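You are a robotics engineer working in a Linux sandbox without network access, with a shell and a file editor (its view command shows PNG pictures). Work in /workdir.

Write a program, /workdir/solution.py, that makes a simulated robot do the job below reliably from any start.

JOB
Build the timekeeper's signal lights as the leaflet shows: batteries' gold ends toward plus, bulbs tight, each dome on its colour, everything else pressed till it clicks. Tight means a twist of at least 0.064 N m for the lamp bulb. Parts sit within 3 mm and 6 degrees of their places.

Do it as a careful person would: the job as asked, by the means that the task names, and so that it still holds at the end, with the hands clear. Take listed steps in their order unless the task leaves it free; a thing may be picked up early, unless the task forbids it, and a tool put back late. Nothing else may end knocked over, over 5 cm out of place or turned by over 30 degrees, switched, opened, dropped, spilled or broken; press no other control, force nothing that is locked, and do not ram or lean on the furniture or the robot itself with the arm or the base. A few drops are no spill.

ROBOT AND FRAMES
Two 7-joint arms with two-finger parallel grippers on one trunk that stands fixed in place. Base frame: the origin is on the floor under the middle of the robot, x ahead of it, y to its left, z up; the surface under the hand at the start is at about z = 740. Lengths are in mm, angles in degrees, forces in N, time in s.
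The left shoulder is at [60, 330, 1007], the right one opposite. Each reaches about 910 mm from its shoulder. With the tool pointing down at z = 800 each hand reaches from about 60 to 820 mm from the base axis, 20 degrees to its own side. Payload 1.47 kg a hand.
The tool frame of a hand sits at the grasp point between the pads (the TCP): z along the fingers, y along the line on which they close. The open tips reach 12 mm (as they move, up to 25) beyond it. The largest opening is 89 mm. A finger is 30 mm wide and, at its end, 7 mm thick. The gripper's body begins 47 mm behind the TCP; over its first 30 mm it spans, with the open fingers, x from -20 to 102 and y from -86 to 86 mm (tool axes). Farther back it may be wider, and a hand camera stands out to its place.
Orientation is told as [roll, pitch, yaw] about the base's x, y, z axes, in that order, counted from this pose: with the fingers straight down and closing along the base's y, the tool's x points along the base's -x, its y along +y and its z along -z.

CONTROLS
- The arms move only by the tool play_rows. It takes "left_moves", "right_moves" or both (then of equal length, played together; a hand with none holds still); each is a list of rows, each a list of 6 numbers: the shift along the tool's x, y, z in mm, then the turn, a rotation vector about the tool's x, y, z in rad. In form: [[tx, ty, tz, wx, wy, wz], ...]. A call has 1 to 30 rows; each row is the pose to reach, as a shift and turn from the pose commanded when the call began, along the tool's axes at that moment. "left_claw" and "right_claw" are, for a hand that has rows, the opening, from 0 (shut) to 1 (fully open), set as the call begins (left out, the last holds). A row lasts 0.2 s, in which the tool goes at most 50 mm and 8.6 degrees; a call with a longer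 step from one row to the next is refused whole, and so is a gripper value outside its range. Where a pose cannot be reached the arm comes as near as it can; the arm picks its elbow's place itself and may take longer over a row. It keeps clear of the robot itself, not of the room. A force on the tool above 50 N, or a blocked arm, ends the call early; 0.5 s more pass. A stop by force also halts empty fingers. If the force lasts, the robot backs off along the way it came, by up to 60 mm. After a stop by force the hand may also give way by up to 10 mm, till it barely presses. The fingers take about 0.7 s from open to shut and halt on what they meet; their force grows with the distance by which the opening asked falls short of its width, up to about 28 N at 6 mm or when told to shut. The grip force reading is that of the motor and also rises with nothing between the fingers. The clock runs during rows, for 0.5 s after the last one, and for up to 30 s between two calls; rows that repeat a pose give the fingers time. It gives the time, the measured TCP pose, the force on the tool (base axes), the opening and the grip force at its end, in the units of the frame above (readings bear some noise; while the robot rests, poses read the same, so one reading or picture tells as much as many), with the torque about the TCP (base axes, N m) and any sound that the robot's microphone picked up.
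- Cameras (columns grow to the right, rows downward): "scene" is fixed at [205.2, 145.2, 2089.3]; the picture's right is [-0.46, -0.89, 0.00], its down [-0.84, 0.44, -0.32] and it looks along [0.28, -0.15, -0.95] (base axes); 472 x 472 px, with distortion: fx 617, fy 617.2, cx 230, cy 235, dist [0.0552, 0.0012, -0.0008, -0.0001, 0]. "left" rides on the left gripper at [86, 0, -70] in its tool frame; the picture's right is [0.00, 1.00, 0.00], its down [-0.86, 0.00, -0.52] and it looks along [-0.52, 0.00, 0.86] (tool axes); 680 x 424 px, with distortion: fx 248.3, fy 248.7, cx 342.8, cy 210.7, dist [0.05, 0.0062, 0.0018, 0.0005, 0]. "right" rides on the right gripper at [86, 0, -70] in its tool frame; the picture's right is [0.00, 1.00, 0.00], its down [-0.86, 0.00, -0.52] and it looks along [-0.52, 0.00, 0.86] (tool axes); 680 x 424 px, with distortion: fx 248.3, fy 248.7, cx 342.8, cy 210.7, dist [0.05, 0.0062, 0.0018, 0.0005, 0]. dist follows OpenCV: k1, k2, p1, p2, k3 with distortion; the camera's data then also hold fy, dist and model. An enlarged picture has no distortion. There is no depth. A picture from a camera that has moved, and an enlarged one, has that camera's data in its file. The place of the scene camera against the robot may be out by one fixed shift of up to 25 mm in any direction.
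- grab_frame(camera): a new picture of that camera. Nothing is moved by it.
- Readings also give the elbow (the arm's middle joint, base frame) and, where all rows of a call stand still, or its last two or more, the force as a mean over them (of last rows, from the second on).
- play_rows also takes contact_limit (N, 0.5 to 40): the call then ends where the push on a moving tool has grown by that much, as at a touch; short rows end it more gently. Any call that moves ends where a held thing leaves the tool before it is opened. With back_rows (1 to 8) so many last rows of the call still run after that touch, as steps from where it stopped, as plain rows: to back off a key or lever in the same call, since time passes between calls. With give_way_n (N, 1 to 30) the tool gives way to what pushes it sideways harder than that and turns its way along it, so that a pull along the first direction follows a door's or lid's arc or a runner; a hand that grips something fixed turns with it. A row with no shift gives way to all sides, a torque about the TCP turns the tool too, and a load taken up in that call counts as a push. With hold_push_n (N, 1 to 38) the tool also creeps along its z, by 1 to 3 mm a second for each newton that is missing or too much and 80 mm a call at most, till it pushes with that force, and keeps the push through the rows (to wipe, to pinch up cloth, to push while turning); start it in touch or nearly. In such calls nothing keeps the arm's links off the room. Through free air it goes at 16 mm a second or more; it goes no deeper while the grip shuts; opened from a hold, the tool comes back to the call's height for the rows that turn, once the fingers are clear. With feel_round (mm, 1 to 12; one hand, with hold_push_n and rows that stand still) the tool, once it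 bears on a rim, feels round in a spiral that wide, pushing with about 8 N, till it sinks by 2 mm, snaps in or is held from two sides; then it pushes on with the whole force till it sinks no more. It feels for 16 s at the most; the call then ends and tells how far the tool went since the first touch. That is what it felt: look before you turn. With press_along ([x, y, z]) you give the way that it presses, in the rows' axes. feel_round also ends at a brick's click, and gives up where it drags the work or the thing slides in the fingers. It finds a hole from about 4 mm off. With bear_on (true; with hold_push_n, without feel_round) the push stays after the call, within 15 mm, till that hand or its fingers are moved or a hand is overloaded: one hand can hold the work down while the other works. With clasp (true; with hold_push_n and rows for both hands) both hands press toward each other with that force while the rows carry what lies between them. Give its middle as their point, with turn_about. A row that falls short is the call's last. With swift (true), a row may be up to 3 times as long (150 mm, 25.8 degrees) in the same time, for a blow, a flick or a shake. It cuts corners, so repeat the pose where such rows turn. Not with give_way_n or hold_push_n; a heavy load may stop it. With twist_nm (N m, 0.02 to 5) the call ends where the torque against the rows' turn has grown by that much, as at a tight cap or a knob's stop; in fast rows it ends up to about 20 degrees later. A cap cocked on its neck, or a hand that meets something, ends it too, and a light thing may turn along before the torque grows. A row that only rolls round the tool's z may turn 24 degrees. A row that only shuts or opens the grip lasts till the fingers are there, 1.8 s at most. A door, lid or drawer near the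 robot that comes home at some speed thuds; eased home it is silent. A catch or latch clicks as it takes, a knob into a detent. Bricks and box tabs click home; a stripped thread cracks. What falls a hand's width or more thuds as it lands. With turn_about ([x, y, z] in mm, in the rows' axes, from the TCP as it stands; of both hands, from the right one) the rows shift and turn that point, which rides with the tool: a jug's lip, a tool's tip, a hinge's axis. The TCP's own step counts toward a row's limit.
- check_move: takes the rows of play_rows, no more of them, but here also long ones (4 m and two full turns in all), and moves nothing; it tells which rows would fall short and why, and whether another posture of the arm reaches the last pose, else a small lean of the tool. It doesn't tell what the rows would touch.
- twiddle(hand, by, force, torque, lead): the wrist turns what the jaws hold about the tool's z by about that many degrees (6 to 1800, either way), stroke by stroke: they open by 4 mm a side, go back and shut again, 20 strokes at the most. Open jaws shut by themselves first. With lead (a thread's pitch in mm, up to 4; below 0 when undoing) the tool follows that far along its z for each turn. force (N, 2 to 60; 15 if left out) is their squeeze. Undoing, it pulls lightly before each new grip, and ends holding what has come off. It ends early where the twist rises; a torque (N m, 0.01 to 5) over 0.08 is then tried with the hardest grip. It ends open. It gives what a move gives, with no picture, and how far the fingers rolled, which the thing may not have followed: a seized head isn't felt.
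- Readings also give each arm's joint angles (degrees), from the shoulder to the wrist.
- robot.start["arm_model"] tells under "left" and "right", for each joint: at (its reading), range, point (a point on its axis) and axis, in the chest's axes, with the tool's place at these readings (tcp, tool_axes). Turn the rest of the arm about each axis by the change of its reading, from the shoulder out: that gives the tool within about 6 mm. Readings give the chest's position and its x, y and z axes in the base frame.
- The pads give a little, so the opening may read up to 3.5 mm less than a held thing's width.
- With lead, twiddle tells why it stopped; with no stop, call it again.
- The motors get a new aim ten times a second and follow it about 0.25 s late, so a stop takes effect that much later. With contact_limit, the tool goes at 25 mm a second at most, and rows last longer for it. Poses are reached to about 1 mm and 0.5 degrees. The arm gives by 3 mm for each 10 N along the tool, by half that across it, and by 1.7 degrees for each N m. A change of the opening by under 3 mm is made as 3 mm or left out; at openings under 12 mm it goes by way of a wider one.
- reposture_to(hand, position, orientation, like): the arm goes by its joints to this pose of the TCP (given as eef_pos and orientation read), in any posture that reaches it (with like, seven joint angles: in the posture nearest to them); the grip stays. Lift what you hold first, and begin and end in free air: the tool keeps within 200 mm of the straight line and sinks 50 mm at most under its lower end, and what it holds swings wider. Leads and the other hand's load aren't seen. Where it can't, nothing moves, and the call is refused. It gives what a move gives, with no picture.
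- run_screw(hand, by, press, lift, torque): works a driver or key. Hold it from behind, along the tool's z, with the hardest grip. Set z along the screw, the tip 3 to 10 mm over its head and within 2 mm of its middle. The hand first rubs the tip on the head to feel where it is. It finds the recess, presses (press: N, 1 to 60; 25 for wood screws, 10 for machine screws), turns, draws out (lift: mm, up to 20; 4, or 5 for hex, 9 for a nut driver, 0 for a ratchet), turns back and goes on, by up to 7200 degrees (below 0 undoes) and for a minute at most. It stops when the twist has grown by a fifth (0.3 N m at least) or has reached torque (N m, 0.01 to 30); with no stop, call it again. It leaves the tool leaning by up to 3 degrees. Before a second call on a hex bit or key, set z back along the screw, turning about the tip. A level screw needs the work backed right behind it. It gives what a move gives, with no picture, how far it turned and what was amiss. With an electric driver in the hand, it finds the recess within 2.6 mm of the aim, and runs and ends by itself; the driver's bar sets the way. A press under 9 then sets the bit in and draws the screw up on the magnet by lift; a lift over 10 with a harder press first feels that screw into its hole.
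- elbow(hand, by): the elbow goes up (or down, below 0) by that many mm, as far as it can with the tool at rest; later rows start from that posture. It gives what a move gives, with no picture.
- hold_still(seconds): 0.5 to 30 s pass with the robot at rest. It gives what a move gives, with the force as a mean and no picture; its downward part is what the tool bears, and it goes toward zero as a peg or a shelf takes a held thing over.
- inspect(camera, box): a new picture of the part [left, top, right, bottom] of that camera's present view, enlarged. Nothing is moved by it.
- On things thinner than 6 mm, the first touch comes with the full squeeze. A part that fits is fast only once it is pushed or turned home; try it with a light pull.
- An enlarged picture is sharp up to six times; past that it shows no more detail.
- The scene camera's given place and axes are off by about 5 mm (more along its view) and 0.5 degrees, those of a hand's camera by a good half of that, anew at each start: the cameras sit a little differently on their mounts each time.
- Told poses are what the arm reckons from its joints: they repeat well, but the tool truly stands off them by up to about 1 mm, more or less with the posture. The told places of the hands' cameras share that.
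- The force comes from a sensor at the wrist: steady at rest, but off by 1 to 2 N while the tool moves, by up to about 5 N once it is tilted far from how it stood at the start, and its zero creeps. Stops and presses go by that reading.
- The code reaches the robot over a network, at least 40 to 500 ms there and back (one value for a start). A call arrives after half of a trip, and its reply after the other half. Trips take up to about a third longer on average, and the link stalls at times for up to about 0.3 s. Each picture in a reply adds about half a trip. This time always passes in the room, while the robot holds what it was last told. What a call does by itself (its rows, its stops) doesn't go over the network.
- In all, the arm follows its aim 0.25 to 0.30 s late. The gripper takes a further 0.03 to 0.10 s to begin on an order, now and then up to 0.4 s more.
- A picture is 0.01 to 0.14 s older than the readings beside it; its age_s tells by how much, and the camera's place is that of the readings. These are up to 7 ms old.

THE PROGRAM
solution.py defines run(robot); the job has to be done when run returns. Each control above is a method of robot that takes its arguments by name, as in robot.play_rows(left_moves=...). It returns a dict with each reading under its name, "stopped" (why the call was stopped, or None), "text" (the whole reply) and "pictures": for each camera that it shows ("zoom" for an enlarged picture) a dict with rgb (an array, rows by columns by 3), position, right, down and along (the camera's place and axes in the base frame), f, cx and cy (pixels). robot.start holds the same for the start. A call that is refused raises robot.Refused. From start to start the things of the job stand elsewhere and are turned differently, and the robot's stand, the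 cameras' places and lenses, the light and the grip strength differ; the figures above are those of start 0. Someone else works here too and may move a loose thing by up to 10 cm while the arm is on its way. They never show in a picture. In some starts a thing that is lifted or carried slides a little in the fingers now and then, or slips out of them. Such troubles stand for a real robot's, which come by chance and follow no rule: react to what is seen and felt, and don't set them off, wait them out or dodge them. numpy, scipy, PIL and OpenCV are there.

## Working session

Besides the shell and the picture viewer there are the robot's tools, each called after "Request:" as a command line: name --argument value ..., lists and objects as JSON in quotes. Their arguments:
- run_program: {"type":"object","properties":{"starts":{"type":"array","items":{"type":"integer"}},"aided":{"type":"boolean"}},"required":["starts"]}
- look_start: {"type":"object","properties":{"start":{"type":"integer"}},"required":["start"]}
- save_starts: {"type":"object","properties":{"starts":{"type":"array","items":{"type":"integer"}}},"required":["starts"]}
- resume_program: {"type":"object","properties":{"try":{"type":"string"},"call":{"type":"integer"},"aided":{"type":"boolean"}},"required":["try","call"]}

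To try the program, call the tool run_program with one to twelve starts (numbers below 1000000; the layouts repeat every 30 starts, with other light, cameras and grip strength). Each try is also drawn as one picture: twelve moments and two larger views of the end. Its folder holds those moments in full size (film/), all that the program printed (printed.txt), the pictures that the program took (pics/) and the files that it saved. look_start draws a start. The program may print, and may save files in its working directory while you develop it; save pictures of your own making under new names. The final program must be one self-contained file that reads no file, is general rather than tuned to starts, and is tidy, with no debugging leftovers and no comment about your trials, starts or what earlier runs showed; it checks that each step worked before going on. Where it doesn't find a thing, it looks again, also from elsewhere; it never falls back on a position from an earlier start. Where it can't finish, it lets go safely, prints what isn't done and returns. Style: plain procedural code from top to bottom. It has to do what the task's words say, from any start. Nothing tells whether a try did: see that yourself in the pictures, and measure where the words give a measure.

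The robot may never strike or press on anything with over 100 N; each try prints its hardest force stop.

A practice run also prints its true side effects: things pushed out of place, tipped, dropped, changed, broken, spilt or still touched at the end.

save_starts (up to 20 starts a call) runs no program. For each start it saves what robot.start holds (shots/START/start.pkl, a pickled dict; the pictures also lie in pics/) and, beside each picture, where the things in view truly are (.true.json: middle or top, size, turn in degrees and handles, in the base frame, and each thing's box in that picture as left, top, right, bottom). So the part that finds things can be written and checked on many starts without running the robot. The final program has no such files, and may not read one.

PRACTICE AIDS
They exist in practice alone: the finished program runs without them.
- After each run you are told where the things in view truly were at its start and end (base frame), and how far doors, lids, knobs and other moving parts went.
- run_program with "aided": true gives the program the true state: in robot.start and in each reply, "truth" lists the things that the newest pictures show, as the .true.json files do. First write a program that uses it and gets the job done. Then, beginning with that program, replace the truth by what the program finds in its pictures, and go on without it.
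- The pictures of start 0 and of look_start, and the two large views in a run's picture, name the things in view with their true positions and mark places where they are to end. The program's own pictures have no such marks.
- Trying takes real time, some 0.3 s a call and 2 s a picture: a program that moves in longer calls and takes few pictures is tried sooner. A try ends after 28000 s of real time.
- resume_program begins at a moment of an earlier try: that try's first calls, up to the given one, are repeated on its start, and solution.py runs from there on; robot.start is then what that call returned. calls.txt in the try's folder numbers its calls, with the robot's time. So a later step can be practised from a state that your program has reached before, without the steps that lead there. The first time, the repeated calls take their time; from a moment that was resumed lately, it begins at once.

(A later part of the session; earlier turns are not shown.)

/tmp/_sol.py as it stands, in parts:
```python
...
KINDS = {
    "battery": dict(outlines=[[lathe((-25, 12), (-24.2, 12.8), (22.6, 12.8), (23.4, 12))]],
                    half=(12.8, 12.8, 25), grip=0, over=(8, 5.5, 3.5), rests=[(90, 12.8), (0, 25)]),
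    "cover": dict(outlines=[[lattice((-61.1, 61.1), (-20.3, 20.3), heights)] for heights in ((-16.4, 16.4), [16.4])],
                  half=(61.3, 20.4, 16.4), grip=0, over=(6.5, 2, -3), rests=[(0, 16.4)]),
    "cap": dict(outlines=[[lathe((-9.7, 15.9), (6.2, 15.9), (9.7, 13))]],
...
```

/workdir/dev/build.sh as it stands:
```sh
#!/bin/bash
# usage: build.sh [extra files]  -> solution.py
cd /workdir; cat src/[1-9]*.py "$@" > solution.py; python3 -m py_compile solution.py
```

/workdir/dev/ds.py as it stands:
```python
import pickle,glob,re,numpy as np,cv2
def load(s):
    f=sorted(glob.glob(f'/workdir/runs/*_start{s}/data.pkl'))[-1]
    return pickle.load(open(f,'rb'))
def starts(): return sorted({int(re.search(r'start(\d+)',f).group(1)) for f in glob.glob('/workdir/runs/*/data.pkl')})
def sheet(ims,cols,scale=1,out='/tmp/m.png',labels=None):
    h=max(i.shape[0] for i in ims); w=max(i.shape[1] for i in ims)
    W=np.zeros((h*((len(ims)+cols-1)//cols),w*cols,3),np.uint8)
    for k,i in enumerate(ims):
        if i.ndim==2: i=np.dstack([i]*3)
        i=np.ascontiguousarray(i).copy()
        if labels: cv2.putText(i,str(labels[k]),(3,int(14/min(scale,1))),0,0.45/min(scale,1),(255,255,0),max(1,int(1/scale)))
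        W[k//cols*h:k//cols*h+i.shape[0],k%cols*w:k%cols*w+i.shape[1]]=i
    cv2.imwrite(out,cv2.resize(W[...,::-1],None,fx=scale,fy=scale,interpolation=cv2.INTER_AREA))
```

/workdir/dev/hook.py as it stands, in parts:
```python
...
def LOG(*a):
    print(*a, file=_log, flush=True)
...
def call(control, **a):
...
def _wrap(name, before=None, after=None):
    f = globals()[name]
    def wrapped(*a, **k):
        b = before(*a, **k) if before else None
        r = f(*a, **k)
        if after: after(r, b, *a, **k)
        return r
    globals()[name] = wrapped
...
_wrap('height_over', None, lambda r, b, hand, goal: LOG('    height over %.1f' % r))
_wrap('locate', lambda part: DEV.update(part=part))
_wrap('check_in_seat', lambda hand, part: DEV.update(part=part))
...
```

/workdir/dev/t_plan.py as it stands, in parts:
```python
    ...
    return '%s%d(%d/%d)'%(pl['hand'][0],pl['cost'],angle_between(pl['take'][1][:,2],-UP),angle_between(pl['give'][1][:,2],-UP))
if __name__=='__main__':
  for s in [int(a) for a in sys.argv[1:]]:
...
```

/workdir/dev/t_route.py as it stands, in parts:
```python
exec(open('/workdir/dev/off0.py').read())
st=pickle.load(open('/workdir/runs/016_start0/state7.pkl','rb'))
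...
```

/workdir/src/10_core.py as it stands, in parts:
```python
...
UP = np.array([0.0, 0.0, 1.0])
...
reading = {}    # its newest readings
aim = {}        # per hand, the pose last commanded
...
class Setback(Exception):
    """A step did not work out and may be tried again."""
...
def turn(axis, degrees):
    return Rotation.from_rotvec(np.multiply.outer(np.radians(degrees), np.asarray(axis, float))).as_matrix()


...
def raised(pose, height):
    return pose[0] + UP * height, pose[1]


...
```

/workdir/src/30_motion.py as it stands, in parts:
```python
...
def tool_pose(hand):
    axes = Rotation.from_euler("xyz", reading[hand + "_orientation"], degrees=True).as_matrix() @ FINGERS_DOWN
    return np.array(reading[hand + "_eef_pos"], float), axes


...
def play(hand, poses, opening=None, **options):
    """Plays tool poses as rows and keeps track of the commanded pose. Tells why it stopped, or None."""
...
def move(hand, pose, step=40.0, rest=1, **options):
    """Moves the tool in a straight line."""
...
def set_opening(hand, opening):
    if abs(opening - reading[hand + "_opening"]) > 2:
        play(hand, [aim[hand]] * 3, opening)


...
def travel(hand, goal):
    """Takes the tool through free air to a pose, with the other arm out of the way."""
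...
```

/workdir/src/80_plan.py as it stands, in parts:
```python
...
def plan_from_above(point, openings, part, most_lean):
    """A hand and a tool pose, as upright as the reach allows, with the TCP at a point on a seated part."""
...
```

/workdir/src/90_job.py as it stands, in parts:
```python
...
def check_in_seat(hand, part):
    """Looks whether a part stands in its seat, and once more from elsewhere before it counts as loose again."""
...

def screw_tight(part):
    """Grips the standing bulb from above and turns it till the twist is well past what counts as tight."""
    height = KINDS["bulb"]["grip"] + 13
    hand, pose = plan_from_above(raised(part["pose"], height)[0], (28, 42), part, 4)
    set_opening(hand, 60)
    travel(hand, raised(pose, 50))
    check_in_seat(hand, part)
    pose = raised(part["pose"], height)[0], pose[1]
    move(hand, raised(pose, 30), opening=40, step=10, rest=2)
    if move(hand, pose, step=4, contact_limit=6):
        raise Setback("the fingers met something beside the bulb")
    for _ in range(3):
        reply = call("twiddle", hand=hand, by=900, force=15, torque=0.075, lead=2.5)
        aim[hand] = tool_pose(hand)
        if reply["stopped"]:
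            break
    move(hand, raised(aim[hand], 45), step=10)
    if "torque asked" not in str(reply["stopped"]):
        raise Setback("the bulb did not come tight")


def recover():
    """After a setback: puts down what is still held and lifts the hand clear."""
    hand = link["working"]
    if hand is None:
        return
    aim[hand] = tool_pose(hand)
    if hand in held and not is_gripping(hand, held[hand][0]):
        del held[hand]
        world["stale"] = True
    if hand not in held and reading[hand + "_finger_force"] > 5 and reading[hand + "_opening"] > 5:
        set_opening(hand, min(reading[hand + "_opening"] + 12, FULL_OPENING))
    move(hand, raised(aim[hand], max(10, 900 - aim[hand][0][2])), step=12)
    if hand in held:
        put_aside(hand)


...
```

View /tmp/m.png

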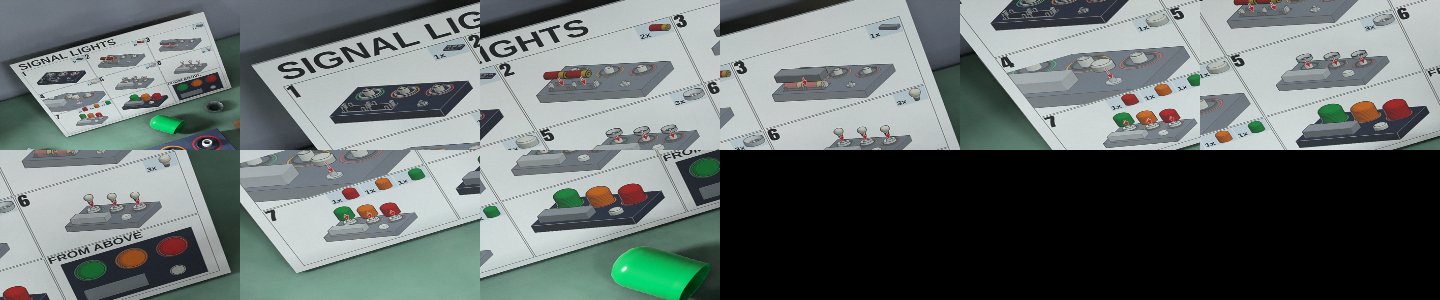

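```bash
cd /workdir; grep -il reflect runs/00*/printed.txt runs/01[0-3]*/printed.txt runs/00*/solution.py runs/01[0-3]*/solution.py; grep -i -A8 "refl" runs/00*/printed.txt runs/01[0-3]*/printed.txt | cut -c1-220 | head -70
```

```text
runs/003_start0/printed.txt
runs/004_start0/printed.txt
runs/007_start0/printed.txt
runs/008_start0/printed.txt
runs/009_start0/printed.txt
runs/013_start0/printed.txt
runs/007_start0/solution.py
runs/008_start0/solution.py
runs/009_start0/solution.py
runs/013_start0/solution.py
runs/003_start0/printed.txt:[{'name': 'signal case', 'centre': [583.0, -53.0, 769.0], 'size': [260.0, 156.0, 58.0], 'yaw': -91.0, 'tilt': 0, 'foot_top_z': [740.0, 798.0]}, {'name': 'lamp reflector', 'centre': [682.0, -35
runs/003_start0/printed.txt-dict_keys(['stopped', 'text', '2.06 times; it has an f, cx and cy of its own', 'truth', 'pictures'])
runs/003_start0/printed.txt-2.06 times; it has an f, cx and cy of its own
runs/003_start0/printed.txt-{'position': array([ 205.2,  145.2, 2089.3]), 'right': array([-0.4633, -0.8862,  0.    ]), 'down': array([-0.8393,  0.4387, -0.3212]), 'along': array([ 0.2846, -0.1488, -0.947 ]), 'f': 1271.4,
--
runs/004_start0/printed.txt:{'stopped': None, 'text': 'right hand would fall short: row 1 (row 1: joint 7 at its end (1 is at the shoulder); short by 154.0 mm and 0.0 degrees; another posture of the arm reaches the last 
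--
runs/007_start0/printed.txt:   TRUTH lamp reflector [619.0, 28.0, 786.0] 133.0 0 case [583.0, -53.0, 769.0] -91.0
--
runs/008_start0/printed.txt:   TRUTH lamp reflector [618.0, 29.0, 786.0] 127.0 0 case [583.0, -53.0, 769.0] -91.0
runs/008_start0/printed.txt-go [618.4  28.4 930. ] left -> [613.2, 32.2, 904.3] [0.6, 0.1, 89.6] F [0.1, -0.7, 0.1] [0.1, 0.0, -0.01] op 53.7 0.0 [] t 160.1 1.1
runs/008_start0/printed.txt-ik [ -8. -25.  -3. 136.  -1.  69. -10.] 0.0
runs/008_start0/printed.txt-repo [ 400  400 1000] left -> [401.5, 399.3, 999.9] [0.1, -0.1, -179.9] F [-0.3, -0.5, -0.1] [0.08, -0.06, -0.01] op 53.7 0.1 [] t 163.0 2.2
runs/008_start0/printed.txt-go [ 400.  400. 1000.] left -> [399.8, 400.2, 999.6] [0.2, -0.1, -179.9] F [-0.1, -0.7, 0.4] [0.11, -0.01, -0.01] op 53.7 0.1 [] t 164.8 1.2
runs/008_start0/printed.txt-go [ 350.2 -449.9 1000.2] right -> [350.0, -450.2, 1000.0] [0.0, 0.0, -180.0] F [-0.2, -0.3, -0.4] [0.03, -0.02, 0.0] op 88.7 0.1 [] t 165.6 0.6
runs/008_start0/printed.txt-ik [-2. 32. -0. 79.  0. 69. -2.] 0.0
runs/008_start0/printed.txt-repo [ 682. -356.  930.] right -> [680.8, -357.1, 929.5] [0.0, 0.3, -180.0] F [-0.3, -0.3, -0.3] [0.03, -0.04, 0.0] op 88.7 0.1 [] t 168.5 2.0
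runs/008_start0/printed.txt-go [ 682.  -356.   832.7] right -> [681.6, -355.4, 832.9] [0.0, 0.0, -180.0] F [0.0, 0.0, -0.6] [-0.01, 0.0, 0.0] op 88.7 0.0 [] t 170.8 2.0
--
runs/008_start0/printed.txt:   TRUTH lamp reflector [744.0, -224.0, 748.0] 76.0 0 case [583.0, -53.0, 769.0] -91.0
runs/008_start0/printed.txt-go [ 617.6 -137.5  930. ] right -> [616.8, -137.2, 925.0] [0.0, -0.1, -179.9] F [-0.2, -0.4, -0.4] [0.03, -0.03, 0.01] op 52.7 0.1 [] t 203.3 0.6
runs/008_start0/printed.txt-ik [ 9. 54.  0. 43. -0. 84.  9.] 0.0
runs/008_start0/printed.txt-repo [ 744. -224.  930.] right -> [744.4, -224.2, 930.8] [0.0, -0.1, -180.0] F [0.2, -0.4, -0.6] [0.04, 0.02, 0.0] op 52.7 0.1 [] t 205.1 1.4
runs/008_start0/printed.txt-go [ 744.  -224.   832.7] right -> [743.9, -223.7, 833.1] [0.0, -0.1, -179.9] F [0.0, -0.2, -0.1] [0.01, 0.01, 0.01] op 52.7 0.1 [] t 206.7 1.1
runs/008_start0/printed.txt-go [ 744.  -224.   832.7] right -> [743.9, -223.8, 833.2] [0.0, -0.1, -180.0] F [0.1, -0.2, -0.2] [0.01, 0.01, 0.0] op 60.9 0.0 [] t 207.7 0.8
runs/008_start0/printed.txt-go [ 744.  -224.   772.7] right -> [744.0, -223.9, 772.3] [0.0, -0.1, -180.0] F [0.0, -0.4, -0.3] [0.04, -0.01, 0.01] op 60.9 0.0 [] t 209.1 1.0
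runs/008_start0/printed.txt-go [ 744.  -224.   772.7] right -> [744.2, -223.9, 772.9] [0.0, -0.1, -180.0] F [0.1, -0.2, -0.1] [0.01, 0.01, 0.0] op 39.4 27.8 [] t 211.0 2.1
runs/008_start0/printed.txt-go [ 744.  -224.   872.7] right -> [743.7, -224.0, 871.5] [0.0, -0.3, -179.9] F [-0.2, -0.2, -1.1] [0.01, -0.02, 0.01] op 39.4 27.1 [] t 212.2 1.8
--
runs/008_start0/printed.txt:   TRUTH lamp reflector [617.0, -54.0, 786.0] 76.0 0 case [583.0, -53.0, 769.0] -91.0
--
runs/009_start0/printed.txt:   TRUTH lamp reflector [617.0, -136.0, 786.0] 140.0 0 case [583.0, -53.0, 769.0] -91.0
runs/009_start0/printed.txt-{'name': 'lamp bulb', 'centre': [590.0, -332.0, 752.0], 'size': [28.0, 28.0, 52.0], 'yaw': -179.0, 'tilt': 76, 'foot_top_z': [732.0, 772.0]}
runs/009_start0/printed.txt-go [ 616.2 -134.8  930. ] right -> [616.2, -135.0, 929.2] [0.2, 0.2, -179.6] F [-0.1, -0.2, -0.1] [0.01, -0.01, 0.0] op 53.0 0.1 [] t 273.3 1.3
runs/009_start0/printed.txt-ik [ 0. 32. -0. 76. -0. 86. -1.] 0.0
runs/009_start0/printed.txt-repo [ 620.3 -331.5  930. ] right -> [620.5, -331.7, 929.0] [-0.1, -15.2, -179.1] F [0.2, -0.1, -0.3] [0.0, 0.05, -0.01] op 53.0 0.1 [] t 275.4 1.6
runs/009_start0/printed.txt-go [ 620.3 -331.5  828.1] right -> [619.9, -331.2, 827.7] [-0.1, -15.2, -179.1] F [0.2, 0.1, -0.4] [-0.02, 0.04, -0.01] op 53.0 0.0 [] t 277.0 1.2
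runs/009_start0/printed.txt-go [ 620.3 -331.5  828.1] right -> [619.9, -331.2, 827.7] [-0.1, -15.2, -179.1] F [-0.1, -0.2, -0.2] [0.02, -0.02, -0.03] op 48.3 0.1 [] t 278.0 0.8
runs/009_start0/printed.txt-go [ 604.8 -331.7  770.1] right -> [604.5, -331.4, 770.1] [-0.1, -15.2, -179.1] F [0.0, -0.2, -0.4] [0.02, 0.01, -0.02] op 48.3 0.0 [] t 279.4 1.2
runs/009_start0/printed.txt-go [ 604.8 -331.7  770.1] right -> [604.5, -331.4, 770.1] [-0.1, -15.2, -179.1] F [0.1, -0.3, 0.0] [0.04, 0.02, -0.02] op 27.5 28.4 [] t 281.3 1.9
--
runs/013_start0/printed.txt:   TRUTH lamp reflector [616.0, -135.0, 786.0] 76.0 0 case [583.0, -53.0, 769.0] -91.0
runs/013_start0/printed.txt-go [ 615.6 -134.4  814. ] right -> [615.9, -134.5, 814.0] [-0.1, 0.1, 179.7] F [0.1, -0.4, -0.6] [0.04, 0.02, 0.0] op 52.7 0.0 [] t 255.1 2.0
runs/013_start0/printed.txt-go [ 615.6 -134.4  849. ] right -> [616.1, -134.5, 849.5] [-0.1, 0.1, 179.6] F [-0.1, -0.4, -0.5] [0.05, -0.01, 0.0] op 52.7 0.1 [] t 256.2 1.1
runs/013_start0/printed.txt-go [ 616.1 -135.8  838.5] right -> [615.9, -136.1, 838.2] [0.0, -0.1, -179.9] F [-0.1, -0.3, -0.6] [0.03, -0.01, 0.01] op 32.6 0.1 [] t 257.7 1.5
runs/013_start0/printed.txt-go [ 616.1 -135.8  820.5] right -> [615.5, -136.1, 819.8] [0.0, -0.1, -179.9] F [0.1, -0.6, -0.2] [0.08, 0.01, 0.0] op 32.6 0.0 [] t 258.7 1.0
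runs/013_start0/printed.txt-push 12 right -> [616.7, -135.6, 817.8] [-0.2, 0.0, -179.8] F [0.0, 0.1, 9.8] [0.08, 0.03, 0.01] op 33.3 0.3 [] t 260.5 5.0
runs/013_start0/printed.txt-push 38 right -> [617.2, -135.1, 817.4] [-0.1, 0.2, -179.8] F [-2.4, -1.2, 35.5] [-0.07, 0.23, 0.01] op 32.6 6.9 [] t 262.9 7.3
runs/013_start0/printed.txt-go [ 617.2 -135.1  877.4] right -> [608.3, -137.8, 848.1] [0.8, -1.9, -179.9] F [0.0, -0.7, -0.8] [0.09, 0.02, 0.0] op 33.3 0.0 ['stopped in row 3 (right hand): the held thing left the tool; t
runs/013_start0/printed.txt-go [ 616.1 -135.8  850.7] right -> [616.0, -135.9, 850.8] [-0.1, -0.2, -179.9] F [0.0, -0.5, -0.2] [0.06, 0.01, 0.0] op 55.1 0.1 [] t 265.1 1.1
--
runs/013_start0/printed.txt:   TRUTH lamp reflector [615.0, -136.0, 786.0] 132.0 0 case [583.0, -53.0, 769.0] -91.0
runs/013_start0/printed.txt-go [ 613.3 -135.5  813.4] right -> [613.5, -135.6, 813.4] [-0.2, 0.1, 179.8] F [0.0, 0.0, -0.1] [-0.01, 0.0, 0.0] op 52.7 0.1 [] t 314.7 1.7
runs/013_start0/printed.txt-go [ 613.3 -135.5  848.4] right -> [613.7, -135.7, 848.5] [-0.3, 0.1, 179.8] F [-0.1, 0.0, -0.3] [0.0, -0.01, 0.0] op 52.7 0.0 [] t 315.8 1.0
runs/013_start0/printed.txt-go [ 616.1 -135.8  838.5] right -> [615.7, -136.0, 838.3] [0.2, -0.2, -179.7] F [-0.1, 0.2, -0.3] [-0.04, -0.01, -0.01] op 32.6 0.1 [] t 317.2 1.4
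runs/013_start0/printed.txt-go [ 616.1 -135.8  820.5] right -> [616.3, -135.7, 820.2] [0.2, -0.1, -179.7] F [-0.2, -0.3, -0.4] [0.03, -0.02, -0.01] op 32.6 0.1 [] t 318.2 1.0
runs/013_start0/printed.txt-push 12 right -> [617.6, -135.2, 818.0] [0.0, 0.4, -179.7] F [-1.0, -0.1, 10.7] [0.0, 0.06, -0.01] op 33.7 1.3 [] t 320.1 4.6
runs/013_start0/printed.txt-push 38 right -> [618.3, -133.5, 817.8] [0.2, 0.0, -179.6] F [-1.3, 0.3, 35.0] [-0.02, 0.13, -0.02] op 31.6 6.0 [] t 322.4 8.2
runs/013_start0/printed.txt-go [ 618.3 -133.5  877.8] right -> [610.2, -137.3, 849.2] [0.6, -1.4, 179.9] F [-0.3, 0.0, -0.3] [-0.01, -0.03, 0.0] op 33.3 0.1 ['stopped in row 3 (right hand): the held thing left the tool; 
runs/013_start0/printed.txt-go [ 616.1 -135.8  850.7] right -> [616.3, -135.9, 850.6] [0.2, -0.1, 179.9] F [-0.1, -0.2, -0.6] [0.02, 0.0, 0.0] op 55.1 0.0 [] t 324.9 1.2
```

```bash
cd /workdir; python3 - <<'EOF'
s=open('src/90_job.py').read()
a=s.index('def screw_tight('); b=s.index('def recover(')
s=s[:a]+'''def resisting_twist(hand):
    """Grips the bulb, turns it on by a few degrees and gives the torque with which it resists."""
    p, R = aim[hand]
    play(hand, [(p, R)] * 4, 0)
    before = np.array(reading[hand + "_ft_torque"])
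    play(hand, [(p, R @ turn(UP, 1.5))] + [(p, R @ turn(UP, 3))] * 3)
    twist = (before - reading[hand + "_ft_torque"]) @ R[:, 2]
    play(hand, [aim[hand]] * 4, 42)
    return twist


def screw_tight(part):
    """Grips the standing bulb from above and turns it till the twist is well past what counts as tight."""
    height = KINDS["bulb"]["grip"] + 13
    hand, pose = plan_from_above(raised(part["pose"], height)[0], (28, 42), part, 4)
    set_opening(hand, 60)
    travel(hand, raised(pose, 50))
    check_in_seat(hand, part)
    pose = raised(part["pose"], height)[0], pose[1]
    move(hand, raised(pose, 30), opening=40, step=10, rest=2)
    if move(hand, pose, step=4, contact_limit=6):
        raise Setback("the fingers met something beside the bulb")
    tight = False
    for _ in range(3):
        if not tight:
            reply = call("twiddle", hand=hand, by=900, force=15, torque=0.08, lead=2.5)
            aim[hand] = tool_pose(hand)
            tight = "torque asked" in str(reply["stopped"]) and resisting_twist(hand) >= 0.08
    move(hand, raised(aim[hand], 45), step=10)
    if not tight:
        raise Setback("the bulb did not come tight")


'''+s[b:]
open('src/90_job.py','w').write(s)
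s=open('dev/hook.py').read()
s=s.replace("_wrap('locate',","_wrap('resisting_twist', None, lambda r, b, hand: LOG('    twist %.2f' % r))\n_wrap('locate',")
open('dev/hook.py','w').write(s)
EOF
dev/build.sh dev/hook.py
```

```text
(no output)
```

Request:
run_program --starts '[0,1,2,4,5,6,7,8]' --aided true

```text
start 0: the program ran to its end; ended at 1005 s after 498 calls; force stops 0; side effects: none; picture: runs/018_start0/film.png
truly, at the start (base frame, mm): signal case middle [583.0, -53.0, 769.0], turned -91.0 degrees; lamp reflector middle [682.0, -356.0, 748.0], turned 145.0 degrees; lamp reflector middle [415.0, -102.0, 748.0], turned 172.0 degrees; lamp reflector middle [744.0, -224.0, 748.0], turned 76.0 degrees; thick battery middle [440.0, -11.0, 753.0], turned 57.0 degrees; thick battery middle [358.0, 111.0, 753.0], turned -111.0 degrees; battery cover middle [731.0, 246.0, 756.0], turned -51.0 degrees; lamp bulb middle [418.0, -362.0, 752.0], turned -90.0 degrees; lamp bulb middle [539.0, -407.0, 752.0], turned 72.0 degrees; lamp bulb middle [590.0, -332.0, 752.0], turned -179.0 degrees; green dome middle [730.0, -93.0, 767.0], turned -145.0 degrees; amber dome middle [327.0, -171.0, 767.0], turned -44.0 degrees; red dome middle [585.0, 344.0, 767.0], turned 18.0 degrees; button cap middle [461.0, 251.0, 750.0], turned 151.0 degrees; battery rest middle [548.0, 128.0, 745.0], turned -90.0 degrees; bulb holder middle [583.0, -257.0, 750.0], turned -90.0 degrees
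truly, at the end (base frame, mm): signal case middle [580.0, -53.0, 769.0], turned -92.0 degrees; lamp reflector middle [617.0, 28.0, 786.0], turned 98.0 degrees; lamp reflector middle [614.0, -55.0, 786.0], turned 173.0 degrees; lamp reflector middle [611.0, -136.0, 786.0], turned 106.0 degrees; thick battery middle [539.0, 26.0, 793.0], turned -92.0 degrees; thick battery middle [537.0, -29.0, 793.0], turned -92.0 degrees; battery cover middle [538.0, -2.0, 795.0], turned 88.0 degrees; lamp bulb middle [614.0, -54.0, 809.0], turned -147.0 degrees; lamp bulb middle [617.0, 28.0, 809.0], turned -151.0 degrees; green dome middle [617.0, 28.0, 812.0], turned 50.0 degrees; amber dome middle [614.0, -54.0, 812.0], turned -62.0 degrees; red dome middle [612.0, -136.0, 812.0], turned -32.0 degrees; button cap middle [534.0, -127.0, 792.0], turned 147.0 degrees; blue club t-shirt middle [438.0, 634.0, 781.0], its own corners (two of the hem, then the upper outer ends) [[302.0, 678.0, 742.0], [438.0, 652.0, 741.0], [352.0, 557.0, 743.0], [368.0, 713.0, 741.0]], the middle of its top edge [578.0, 625.0, 749.0], 13% lying open
[2/109] Setback: the cover is not between the fingers
[12/497] end clock 1004 real 1353

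start 1: the program ran to its end; ended at 1249 s after 650 calls; force stops 0; side effects: none; picture: runs/018_start1/film.png
truly, at the start (base frame, mm): signal case middle [593.0, -37.0, 769.0], turned 176.0 degrees; lamp reflector middle [506.0, -322.0, 748.0], turned 177.0 degrees; lamp reflector middle [354.0, -168.0, 748.0], turned 118.0 degrees; lamp reflector middle [573.0, -413.0, 748.0], turned 38.0 degrees; thick battery middle [657.0, 126.0, 755.0], turned -72.0 degrees; thick battery middle [393.0, -2.0, 753.0], turned -27.0 degrees; battery cover middle [781.0, 193.0, 756.0], turned -81.0 degrees; lamp bulb middle [423.0, -329.0, 752.0], turned -61.0 degrees; lamp bulb middle [487.0, -170.0, 752.0], turned -40.0 degrees; lamp bulb middle [629.0, -281.0, 752.0], turned -156.0 degrees; green dome middle [792.0, 19.0, 767.0], turned -10.0 degrees; amber dome middle [789.0, -289.0, 767.0], turned 44.0 degrees; red dome middle [669.0, 342.0, 767.0], turned -47.0 degrees; button cap middle [461.0, 178.0, 750.0], turned 120.0 degrees; bulb holder middle [633.0, -207.0, 750.0], turned -90.0 degrees; battery rest middle [609.0, 186.0, 745.0], turned -101.0 degrees
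truly, at the end (base frame, mm): signal case middle [593.0, -37.0, 769.0], turned 176.0 degrees; lamp reflector middle [673.0, -77.0, 786.0], turned -139.0 degrees; lamp reflector middle [508.0, -66.0, 786.0], turned 131.0 degrees; lamp reflector middle [591.0, -71.0, 786.0], turned -39.0 degrees; thick battery middle [619.0, 5.0, 793.0], turned 176.0 degrees; thick battery middle [673.0, 1.0, 793.0], turned 176.0 degrees; battery cover middle [646.0, 3.0, 795.0], turned -4.0 degrees; lamp bulb middle [509.0, -66.0, 809.0], turned -132.0 degrees; lamp bulb middle [591.0, -71.0, 809.0], turned -148.0 degrees; lamp bulb middle [673.0, -77.0, 809.0], turned 137.0 degrees; green dome middle [673.0, -77.0, 812.0], turned 165.0 degrees; amber dome middle [591.0, -71.0, 812.0], turned 131.0 degrees; red dome middle [509.0, -66.0, 812.0], turned 147.0 degrees; button cap middle [521.0, 12.0, 792.0], turned 4.0 degrees; blue club t-shirt middle [488.0, 684.0, 781.0], its own corners (two of the hem, then the upper outer ends) [[352.0, 728.0, 742.0], [488.0, 702.0, 741.0], [402.0, 607.0, 743.0], [418.0, 763.0, 741.0]], the middle of its top edge [628.0, 675.0, 749.0], 13% lying open
[7/255] Setback: the case's rings are not where they were
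[7/298] Setback: the case's rings are not where they were
[7/339] Setback: the case's rings are not where they were
[9/451] Setback: the bulb is not between the fingers
[10/510] Setback: the case's rings are not where they were
[12/644] end clock 1249 real 1540

start 2: the program ran to its end; ended at 1115 s after 480 calls; force stops 0; side effects: none; picture: runs/018_start2/film.png
truly, at the start (base frame, mm): signal case middle [573.0, 133.0, 769.0], turned -90.0 degrees; lamp reflector middle [385.0, -41.0, 748.0], turned -87.0 degrees; lamp reflector middle [579.0, -271.0, 748.0], turned 75.0 degrees; lamp reflector middle [675.0, -198.0, 748.0], turned 174.0 degrees; thick battery middle [430.0, 161.0, 753.0], turned 88.0 degrees; thick battery middle [630.0, 319.0, 756.0], turned -179.0 degrees; battery cover middle [494.0, 471.0, 756.0], turned -168.0 degrees; lamp bulb middle [418.0, 71.0, 752.0], turned 130.0 degrees; lamp bulb middle [580.0, -140.0, 752.0], turned 35.0 degrees; lamp bulb middle [727.0, -77.0, 752.0], turned 171.0 degrees; green dome middle [720.0, 155.0, 767.0], turned -2.0 degrees; amber dome middle [709.0, 58.0, 773.0], turned -165.0 degrees; red dome middle [714.0, 249.0, 767.0], turned 117.0 degrees; button cap middle [380.0, 307.0, 750.0], turned -15.0 degrees; bulb holder middle [583.0, -57.0, 750.0], turned -90.0 degrees; battery rest middle [556.0, 346.0, 745.0], turned -93.0 degrees
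truly, at the end (base frame, mm): signal case middle [573.0, 133.0, 769.0], turned -90.0 degrees; lamp reflector middle [607.0, 215.0, 786.0], turned -102.0 degrees; lamp reflector middle [607.0, 134.0, 786.0], turned 33.0 degrees; lamp reflector middle [606.0, 51.0, 786.0], turned -75.0 degrees; thick battery middle [529.0, 210.0, 793.0], turned -90.0 degrees; thick battery middle [529.0, 156.0, 793.0], turned -90.0 degrees; battery cover middle [529.0, 183.0, 795.0], turned 90.0 degrees; lamp bulb middle [607.0, 133.0, 809.0], turned 177.0 degrees; lamp bulb middle [607.0, 215.0, 809.0], turned -9.0 degrees; lamp bulb middle [607.0, 51.0, 809.0], turned -40.0 degrees; green dome middle [607.0, 215.0, 812.0], turned 55.0 degrees; amber dome middle [607.0, 133.0, 812.0], turned 19.0 degrees; red dome middle [607.0, 51.0, 812.0], turned -121.0 degrees; button cap middle [529.0, 58.0, 792.0], turned -140.0 degrees; blue club t-shirt middle [438.0, 834.0, 781.0], its own corners (two of the hem, then the upper outer ends) [[302.0, 878.0, 742.0], [438.0, 853.0, 741.0], [352.0, 757.0, 743.0], [368.0, 913.0, 741.0]], the middle of its top edge [578.0, 825.0, 749.0], 13% lying open
[12/480] end clock 1114 real 1349

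start 4: the program ran to its end; ended at 771 s after 393 calls; force stops 0; side effects: none; picture: runs/018_start4/film.png
truly, at the start (base frame, mm): signal case middle [572.0, 19.0, 769.0], turned -92.0 degrees; lamp reflector middle [516.0, -323.0, 748.0], turned 139.0 degrees; lamp reflector middle [480.0, -239.0, 748.0], turned 176.0 degrees; lamp reflector middle [595.0, -341.0, 748.0], turned 66.0 degrees; thick battery middle [363.0, 184.0, 753.0], turned -115.0 degrees; thick battery middle [674.0, 282.0, 753.0], turned 2.0 degrees; battery cover middle [426.0, 422.0, 756.0], turned 147.0 degrees; lamp bulb middle [413.0, -69.0, 752.0], turned 118.0 degrees; lamp bulb middle [383.0, -4.0, 752.0], turned -21.0 degrees; lamp bulb middle [455.0, -97.0, 752.0], turned 94.0 degrees; green dome middle [716.0, 202.0, 767.0], turned 119.0 degrees; amber dome middle [765.0, -228.0, 767.0], turned 172.0 degrees; red dome middle [727.0, 11.0, 767.0], turned 115.0 degrees; button cap middle [358.0, 77.0, 750.0], turned 15.0 degrees; battery rest middle [548.0, 228.0, 745.0], turned -90.0 degrees; bulb holder middle [583.0, -157.0, 750.0], turned -90.0 degrees
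truly, at the end (base frame, mm): signal case middle [572.0, 19.0, 769.0], turned -92.0 degrees; lamp reflector middle [603.0, -65.0, 786.0], turned 14.0 degrees; lamp reflector middle [609.0, 99.0, 786.0], turned 66.0 degrees; lamp reflector middle [606.0, 17.0, 786.0], turned -54.0 degrees; thick battery middle [529.0, 43.0, 793.0], turned -92.0 degrees; thick battery middle [531.0, 97.0, 793.0], turned -92.0 degrees; battery cover middle [530.0, 70.0, 795.0], turned 88.0 degrees; lamp bulb middle [606.0, 17.0, 809.0], turned -90.0 degrees; lamp bulb middle [609.0, 99.0, 809.0], turned 156.0 degrees; lamp bulb middle [457.0, -97.0, 752.0], turned 57.0 degrees; green dome middle [716.0, 202.0, 767.0], turned 119.0 degrees; amber dome middle [765.0, -228.0, 767.0], turned 172.0 degrees; red dome middle [727.0, 11.0, 767.0], turned 115.0 degrees; button cap middle [525.0, -55.0, 792.0], turned -37.0 degrees; blue club t-shirt middle [438.0, 734.0, 781.0], its own corners (two of the hem, then the upper outer ends) [[302.0, 778.0, 742.0], [438.0, 752.0, 741.0], [352.0, 657.0, 743.0], [368.0, 813.0, 741.0]], the middle of its top edge [578.0, 725.0, 749.0], 13% lying open
[7/253] Setback: the case's rings are not where they were
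[9/359] Setback: no grip takes the bulb to its seat
[9/362] Setback: no grip takes the bulb to its seat
[9/365] Setback: no grip takes the bulb to its seat
[9/368] Setback: no grip takes the bulb to its seat
[9/371] Setback: no grip takes the bulb to its seat
[9/374] Setback: no grip takes the bulb to its seat
[9/377] Setback: no grip takes the bulb to its seat
[9/380] Setback: no grip takes the bulb to its seat
[9/383] Setback: no grip takes the bulb to its seat
[9/387] Setback: no grip takes the bulb to its seat
[9/387] Stopped: the bulb could not be fitted
[9/387] Not done: bulb, dome, dome, dome
[9/391] end clock 771 real 1051

start 5: the program ran to its end; ended at 1224 s after 673 calls; force stops 0; side effects: none; picture: runs/018_start5/film.png
truly, at the start (base frame, mm): signal case middle [580.0, 44.0, 769.0], turned -88.0 degrees; lamp reflector middle [291.0, -133.0, 748.0], turned -138.0 degrees; lamp reflector middle [537.0, -254.0, 748.0], turned 9.0 degrees; lamp reflector middle [624.0, -316.0, 748.0], turned 172.0 degrees; thick battery middle [502.0, 348.0, 753.0], turned 87.0 degrees; thick battery middle [663.0, 230.0, 753.0], turned -34.0 degrees; battery cover middle [687.0, 381.0, 756.0], turned 81.0 degrees; lamp bulb middle [401.0, -336.0, 752.0], turned 155.0 degrees; lamp bulb middle [417.0, -105.0, 752.0], turned -111.0 degrees; lamp bulb middle [723.0, -70.0, 752.0], turned 156.0 degrees; green dome middle [383.0, 194.0, 767.0], turned 109.0 degrees; amber dome middle [726.0, -173.0, 767.0], turned -51.0 degrees; red dome middle [721.0, 4.0, 767.0], turned -161.0 degrees; button cap middle [742.0, 243.0, 750.0], turned 144.0 degrees; battery rest middle [548.0, 228.0, 745.0], turned -90.0 degrees; bulb holder middle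 [583.0, -157.0, 750.0], turned -90.0 degrees
truly, at the end (base frame, mm): signal case middle [579.0, 44.0, 769.0], turned -88.0 degrees; lamp reflector middle [610.0, 127.0, 786.0], turned -168.0 degrees; lamp reflector middle [613.0, 46.0, 786.0], turned -123.0 degrees; lamp reflector middle [615.0, -36.0, 786.0], turned -65.0 degrees; thick battery middle [532.0, 120.0, 793.0], turned -88.0 degrees; thick battery middle [534.0, 65.0, 793.0], turned -89.0 degrees; battery cover middle [533.0, 93.0, 795.0], turned 92.0 degrees; lamp bulb middle [610.0, 127.0, 809.0], turned -175.0 degrees; lamp bulb middle [786.0, 136.0, 761.0], turned 50.0 degrees; lamp bulb middle [613.0, 46.0, 809.0], turned 21.0 degrees; green dome middle [383.0, 194.0, 767.0], turned 109.0 degrees; amber dome middle [726.0, -173.0, 767.0], turned -51.0 degrees; red dome middle [721.0, 4.0, 767.0], turned -161.0 degrees; button cap middle [538.0, -32.0, 792.0], turned -59.0 degrees; blue club t-shirt middle [438.0, 734.0, 781.0], its own corners (two of the hem, then the upper outer ends) [[302.0, 778.0, 742.0], [438.0, 752.0, 741.0], [352.0, 657.0, 743.0], [368.0, 813.0, 741.0]], the middle of its top edge [578.0, 725.0, 749.0], 13% lying open
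[0/39] Setback: the battery is not between the fingers
[1/71] Setback: the battery is not where it was
[2/131] Setback: the cover has slipped out
[7/300] Setback: the case's rings are not where they were
[7/359] Setback: the bulb did not show in its seat
[7/377] Setback: the bulb is not where it was
[9/506] Setback: no loose bulb is to be seen
[9/525] Setback: no loose bulb is to be seen
[9/543] Setback: the bulb is not where it was
[9/562] Setback: the bulb is not where it was
[9/579] Setback: no loose bulb is to be seen
[9/596] Setback: no loose bulb is to be seen
[9/611] Setback: no loose bulb is to be seen
[9/627] Setback: no loose bulb is to be seen
[9/646] Setback: the bulb is not where it was
[9/665] Setback: the bulb is not where it was
[9/665] Stopped: the bulb could not be fitted
[9/665] Not done: bulb, dome, dome, dome
[9/669] end clock 1224 real 1438

start 6: the program ran to its end; ended at 997 s after 469 calls; force stops 0; side effects: none; picture: runs/018_start6/film.png
truly, at the start (base frame, mm): signal case middle [596.0, 138.0, 769.0], turned -92.0 degrees; lamp reflector middle [708.0, -100.0, 748.0], turned 14.0 degrees; lamp reflector middle [439.0, 29.0, 748.0], turned 61.0 degrees; lamp reflector middle [569.0, -151.0, 748.0], turned -124.0 degrees; thick battery middle [428.0, 221.0, 753.0], turned -146.0 degrees; thick battery middle [672.0, 344.0, 753.0], turned -155.0 degrees; battery cover middle [691.0, 455.0, 756.0], turned 134.0 degrees; lamp bulb middle [419.0, -131.0, 752.0], turned -172.0 degrees; lamp bulb middle [534.0, -237.0, 752.0], turned 16.0 degrees; lamp bulb middle [734.0, 20.0, 752.0], turned -67.0 degrees; green dome middle [412.0, 124.0, 767.0], turned 29.0 degrees; amber dome middle [742.0, 116.0, 767.0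], turned -104.0 degrees; red dome middle [735.0, 251.0, 767.0], turned 112.0 degrees; button cap middle [457.0, 440.0, 750.0], turned -44.0 degrees; battery rest middle [548.0, 328.0, 745.0], turned -90.0 degrees; bulb holder middle [583.0, -57.0, 750.0], turned -90.0 degrees
truly, at the end (base frame, mm): signal case middle [596.0, 138.0, 769.0], turned -92.0 degrees; lamp reflector middle [708.0, -100.0, 748.0], turned 14.0 degrees; lamp reflector middle [439.0, 29.0, 748.0], turned 61.0 degrees; lamp reflector middle [569.0, -151.0, 748.0], turned -124.0 degrees; thick battery middle [553.0, 162.0, 793.0], turned -92.0 degrees; thick battery middle [554.0, 217.0, 793.0], turned -92.0 degrees; battery cover middle [553.0, 189.0, 795.0], turned 89.0 degrees; lamp bulb middle [419.0, -131.0, 752.0], turned -172.0 degrees; lamp bulb middle [534.0, -237.0, 752.0], turned 16.0 degrees; lamp bulb middle [734.0, 20.0, 752.0], turned -67.0 degrees; green dome middle [412.0, 124.0, 767.0], turned 29.0 degrees; amber dome middle [742.0, 116.0, 767.0], turned -104.0 degrees; red dome middle [735.0, 251.0, 767.0], turned 112.0 degrees; button cap middle [312.0, 33.0, 750.0], turned -80.0 degrees; blue club t-shirt middle [438.0, 834.0, 781.0], its own corners (two of the hem, then the upper outer ends) [[302.0, 878.0, 742.0], [438.0, 853.0, 741.0], [352.0, 757.0, 743.0], [368.0, 913.0, 741.0]], the middle of its top edge [578.0, 825.0, 749.0], 13% lying open
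[3/137]   [137] travel ['heard: thud', 'stopped (left hand): the held thing left the tool; the commanded pose is now the measured one']
[3/137] Setback: the arm stopped on its way: stopped (left hand): the held thing left the tool; the commanded pose is now the measured one
[3/185] Setback: the cap does not go into its seat
[3/223] Setback: the cap does not go into its seat
[3/261] Setback: the cap does not go into its seat
[3/299] Setback: the cap does not go into its seat
[3/336] Setback: the cap does not go into its seat
[3/373] Setback: the cap does not go into its seat
[3/410] Setback: the cap does not go into its seat
[3/449] Setback: the cap does not go into its seat
[3/465] Setback: the cap is not between the fingers
[3/465] Stopped: the cap could not be fitted
[3/465] Not done: cap, reflector, reflector, reflector, bulb, bulb, bulb, dome, dome, dome
[3/469] end clock 997 real 1459

start 7: the program ran to its end; ended at 1015 s after 530 calls; force stops 0; side effects: none; picture: runs/018_start7/film.png
truly, at the start (base frame, mm): signal case middle [598.0, 1.0, 769.0], turned -90.0 degrees; lamp reflector middle [393.0, -304.0, 748.0], turned 87.0 degrees; lamp reflector middle [457.0, -46.0, 748.0], turned 101.0 degrees; lamp reflector middle [780.0, -356.0, 748.0], turned -96.0 degrees; thick battery middle [700.0, 228.0, 753.0], turned 175.0 degrees; thick battery middle [422.0, 155.0, 753.0], turned -126.0 degrees; battery cover middle [719.0, 337.0, 756.0], turned 68.0 degrees; lamp bulb middle [767.0, -182.0, 752.0], turned -128.0 degrees; lamp bulb middle [440.0, 76.0, 752.0], turned 48.0 degrees; lamp bulb middle [693.0, -312.0, 752.0], turned -4.0 degrees; green dome middle [754.0, 151.0, 767.0], turned -29.0 degrees; amber dome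 middle [464.0, -188.0, 767.0], turned -60.0 degrees; red dome middle [738.0, -86.0, 767.0], turned -167.0 degrees; button cap middle [427.0, 296.0, 750.0], turned -100.0 degrees; bulb holder middle [633.0, -207.0, 750.0], turned -90.0 degrees; battery rest middle [598.0, 178.0, 745.0], turned -90.0 degrees
truly, at the end (base frame, mm): signal case middle [598.0, 1.0, 769.0], turned -90.0 degrees; lamp reflector middle [632.0, 1.0, 786.0], turned -134.0 degrees; lamp reflector middle [633.0, 83.0, 786.0], turned 133.0 degrees; lamp reflector middle [632.0, -80.0, 786.0], turned -64.0 degrees; thick battery middle [554.0, 79.0, 793.0], turned -91.0 degrees; thick battery middle [554.0, 24.0, 793.0], turned -90.0 degrees; battery cover middle [554.0, 52.0, 795.0], turned -90.0 degrees; lamp bulb middle [632.0, -81.0, 809.0], turned -135.0 degrees; lamp bulb middle [632.0, 83.0, 809.0], turned 167.0 degrees; lamp bulb middle [632.0, 1.0, 809.0], turned 114.0 degrees; green dome middle [632.0, 83.0, 812.0], turned -103.0 degrees; amber dome middle [632.0, 1.0, 812.0], turned -120.0 degrees; red dome middle [632.0, -81.0, 812.0], turned -142.0 degrees; button cap middle [554.0, -73.0, 792.0], turned -132.0 degrees; blue club t-shirt middle [488.0, 684.0, 781.0], its own corners (two of the hem, then the upper outer ends) [[352.0, 728.0, 742.0], [488.0, 702.0, 741.0], [402.0, 607.0, 743.0], [418.0, 763.0, 741.0]], the middle of its top edge [628.0, 675.0, 749.0], 13% lying open
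[10/389] Setback: the dome is not between the fingers
[12/528] end clock 1015 real 1323

start 8: the program ran to its end; ended at 1215 s after 653 calls; force stops 0; side effects: none; picture: runs/018_start8/film.png
truly, at the start (base frame, mm): signal case middle [562.0, 177.0, 769.0], turned -178.0 degrees; lamp reflector middle [619.0, -144.0, 748.0], turned 84.0 degrees; lamp reflector middle [666.0, -214.0, 748.0], turned 80.0 degrees; lamp reflector middle [546.0, -156.0, 748.0], turned -23.0 degrees; thick battery middle [568.0, 62.0, 753.0], turned 170.0 degrees; thick battery middle [696.0, 492.0, 753.0], turned -7.0 degrees; battery cover middle [586.0, 520.0, 756.0], turned -71.0 degrees; lamp bulb middle [760.0, -137.0, 752.0], turned -11.0 degrees; lamp bulb middle [765.0, -55.0, 752.0], turned 131.0 degrees; lamp bulb middle [546.0, -250.0, 752.0], turned 136.0 degrees; green dome middle [434.0, 23.0, 767.0], turned -73.0 degrees; amber dome middle [654.0, 33.0, 767.0], turned 57.0 degrees; red dome middle [795.0, 368.0, 767.0], turned -5.0 degrees; button cap middle [659.0, 417.0, 750.0], turned 75.0 degrees; bulb holder middle [633.0, -57.0, 750.0], turned -90.0 degrees; battery rest middle [598.0, 328.0, 745.0], turned -90.0 degrees
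truly, at the end (base frame, mm): signal case middle [562.0, 176.0, 769.0], turned -178.0 degrees; lamp reflector middle [481.0, 140.0, 786.0], turned -58.0 degrees; lamp reflector middle [563.0, 142.0, 786.0], turned -5.0 degrees; lamp reflector middle [644.0, 144.0, 786.0], turned -126.0 degrees; thick battery middle [638.0, 223.0, 793.0], turned -178.0 degrees; thick battery middle [583.0, 221.0, 793.0], turned -178.0 degrees; battery cover middle [610.0, 222.0, 795.0], turned -179.0 degrees; lamp bulb middle [645.0, 145.0, 809.0], turned -106.0 degrees; lamp bulb middle [481.0, 140.0, 809.0], turned -138.0 degrees; green dome middle [645.0, 145.0, 812.0], turned -73.0 degrees; amber dome middle [563.0, 142.0, 812.0], turned -134.0 degrees; red dome middle [481.0, 140.0, 812.0], turned -162.0 degrees; button cap middle [485.0, 218.0, 792.0], turned -161.0 degrees; blue club t-shirt middle [488.0, 834.0, 781.0], its own corners (two of the hem, then the upper outer ends) [[352.0, 878.0, 742.0], [488.0, 852.0, 741.0], [402.0, 757.0, 743.0], [418.0, 913.0, 741.0]], the middle of its top edge [628.0, 825.0, 749.0], 13% lying open
[7/255] Setback: the case's rings are not where they were
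[9/392] Setback: the bulb is not between the fingers
[9/402] Setback: the bulb is not between the fingers
[9/421] Setback: the case's rings are not where they were
[9/464] Setback: the bulb does not show clearly in the hand
[12/597] Setback: the dome has slipped out
[12/649] end clock 1215 real 1480
```

```bash
cd /workdir; cat > dev/vv.py <<'EOF'
exec(open('/workdir/dev/off0.py').read())
def loadv(run,n):
    d=pickle.load(open('/workdir/runs/%s/v%04d.pkl'%(run,n),'rb')); v=d['view']
    v['rgb']=cv2.imdecode(v['png'],1); return d
def label(im,t):
    im=np.ascontiguousarray(im); cv2.putText(im,t,(3,14),0,0.5,(255,255,0),1); return im
def montage(ims,cols,path='/tmp/m.png',w=None):
    if w: ims=[cv2.resize(i,(w,int(w*ims[0].shape[0]/ims[0].shape[1])),interpolation=cv2.INTER_AREA) for i in ims]
    ims=list(ims)
    while len(ims)%cols: ims.append(ims[0]*0)
    cv2.imwrite(path,np.vstack([np.hstack(ims[i:i+cols]) for i in range(0,len(ims),cols)])[...,::-1])
if __name__=='__main__':
    ims=[]
    for a in sys.argv[3:]:
        r,n=a.split(':'); 
        if '_' not in r: r=sys.argv[1]+'_start'+r
        d=loadv(r,int(n)); ims.append(label(cv2.resize(d['view']['rgb'],(453,283),interpolation=cv2.INTER_AREA),a+' '+d['who']+'/'+d['by']))
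    montage(ims,int(sys.argv[2]))
EOF
python3 dev/vv.py 018 3 1:255 1:298 1:339 1:510 4:253 5:300 8:255 8:421 0:109 1:451 5:39 7:389 8:392 8:402 8:464; grep -B6 "not between\|not show clearly" runs/018_start[01578]/log.txt | grep "fit\|PLAN\|!!!" | cut -c1-170
```

```text
runs/018_start0/log.txt-    fit take cover d[ 0.1  0.1 -0.1] rot 0.2 edge 0.48 seen 1.00 est-true [-54.8 -50.4   0.3] tilt 0
runs/018_start0/log.txt-    fit take cover d[0. 0. 0.] rot 0.0 edge 0.00 seen 1.00 est-true [-54.8 -50.4   0.3] tilt 0
runs/018_start0/log.txt:!!! Setback: the cover is not between the fingers
runs/018_start1/log.txt-    fit take bulb d[ 0. -0.  0.] rot 0.0 edge 0.55 seen 1.00 est-true [-0.2  1.3 -0.4] tilt 76
runs/018_start1/log.txt-    fit take bulb d[ 0.1 -1.5  0.7] rot 0.0 edge 0.29 seen 1.00 est-true [-0.1 -0.2  0.3] tilt 76
runs/018_start1/log.txt:!!! Setback: the bulb is not between the fingers
runs/018_start5/log.txt-    fit take battery d[-0.   0.  -0.1] rot 0.0 edge 0.46 seen 1.00 est-true [-35.9  35.   -0.3] tilt 2
runs/018_start5/log.txt-    fit take battery d[ 0.2 -0.  -0.1] rot 0.0 edge 0.01 seen 1.00 est-true [-35.7  35.   -0.4] tilt 2
runs/018_start5/log.txt:!!! Setback: the battery is not between the fingers
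runs/018_start7/log.txt-    fit take dome d[-0.   0.   0.1] rot 0.0 edge 0.50 seen 1.00 est-true [-34.5  81.1   0.1] tilt 90
runs/018_start7/log.txt-    fit take dome d[0. 0. 0.] rot 0.0 edge 0.00 seen 1.00 est-true [-34.5  81.1   0.1] tilt 90
runs/018_start7/log.txt:!!! Setback: the dome is not between the fingers
runs/018_start8/log.txt-    fit take bulb d[-0.  0.  0.] rot 0.0 edge 0.51 seen 1.00 est-true [ 1.2 -0.7 -0.3] tilt 76
runs/018_start8/log.txt-    fit take bulb d[-0.7 -0.7  0.1] rot 0.1 edge 0.16 seen 1.00 est-true [ 0.5 -1.4 -0.3] tilt 76
runs/018_start8/log.txt:!!! Setback: the bulb is not between the fingers
runs/018_start8/log.txt-    fit take bulb d[ 0.  0. -0.] rot 0.2 edge 0.57 seen 1.00 est-true [-1.6 -0.7 -0.4] tilt 76
runs/018_start8/log.txt-    fit take bulb d[ 0.1  0.4 -0.2] rot 0.1 edge 0.15 seen 1.00 est-true [-1.5 -0.4 -0.6] tilt 76
runs/018_start8/log.txt:!!! Setback: the bulb is not between the fingers
runs/018_start8/log.txt-    fit look_in_hand bulb d[0.5 0.1 0.3] rot 0.1 edge 0.20 seen 1.00 est-true [ 1.1 -0.5  0.8] tilt 1
runs/018_start8/log.txt-    fit look_in_hand bulb d[ 0.9  0.4 -0.6] rot 15.9 edge 0.23 seen 1.00 est-true [0.6 0.3 0.9] tilt 1
runs/018_start8/log.txt-    fit look_in_hand bulb d[-0.6  0.9  0.3] rot 26.8 edge 0.25 seen 1.00 est-true [ 2.1 -0.4  1.7] tilt 1
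runs/018_start8/log.txt-    fit look_in_hand bulb d[-2.  -0.3 -2.6] rot 14.0 edge 0.17 seen 1.00 est-true [-0.1  0.   4.4] tilt 1
runs/018_start8/log.txt:!!! Setback: the bulb does not show clearly in the hand
```

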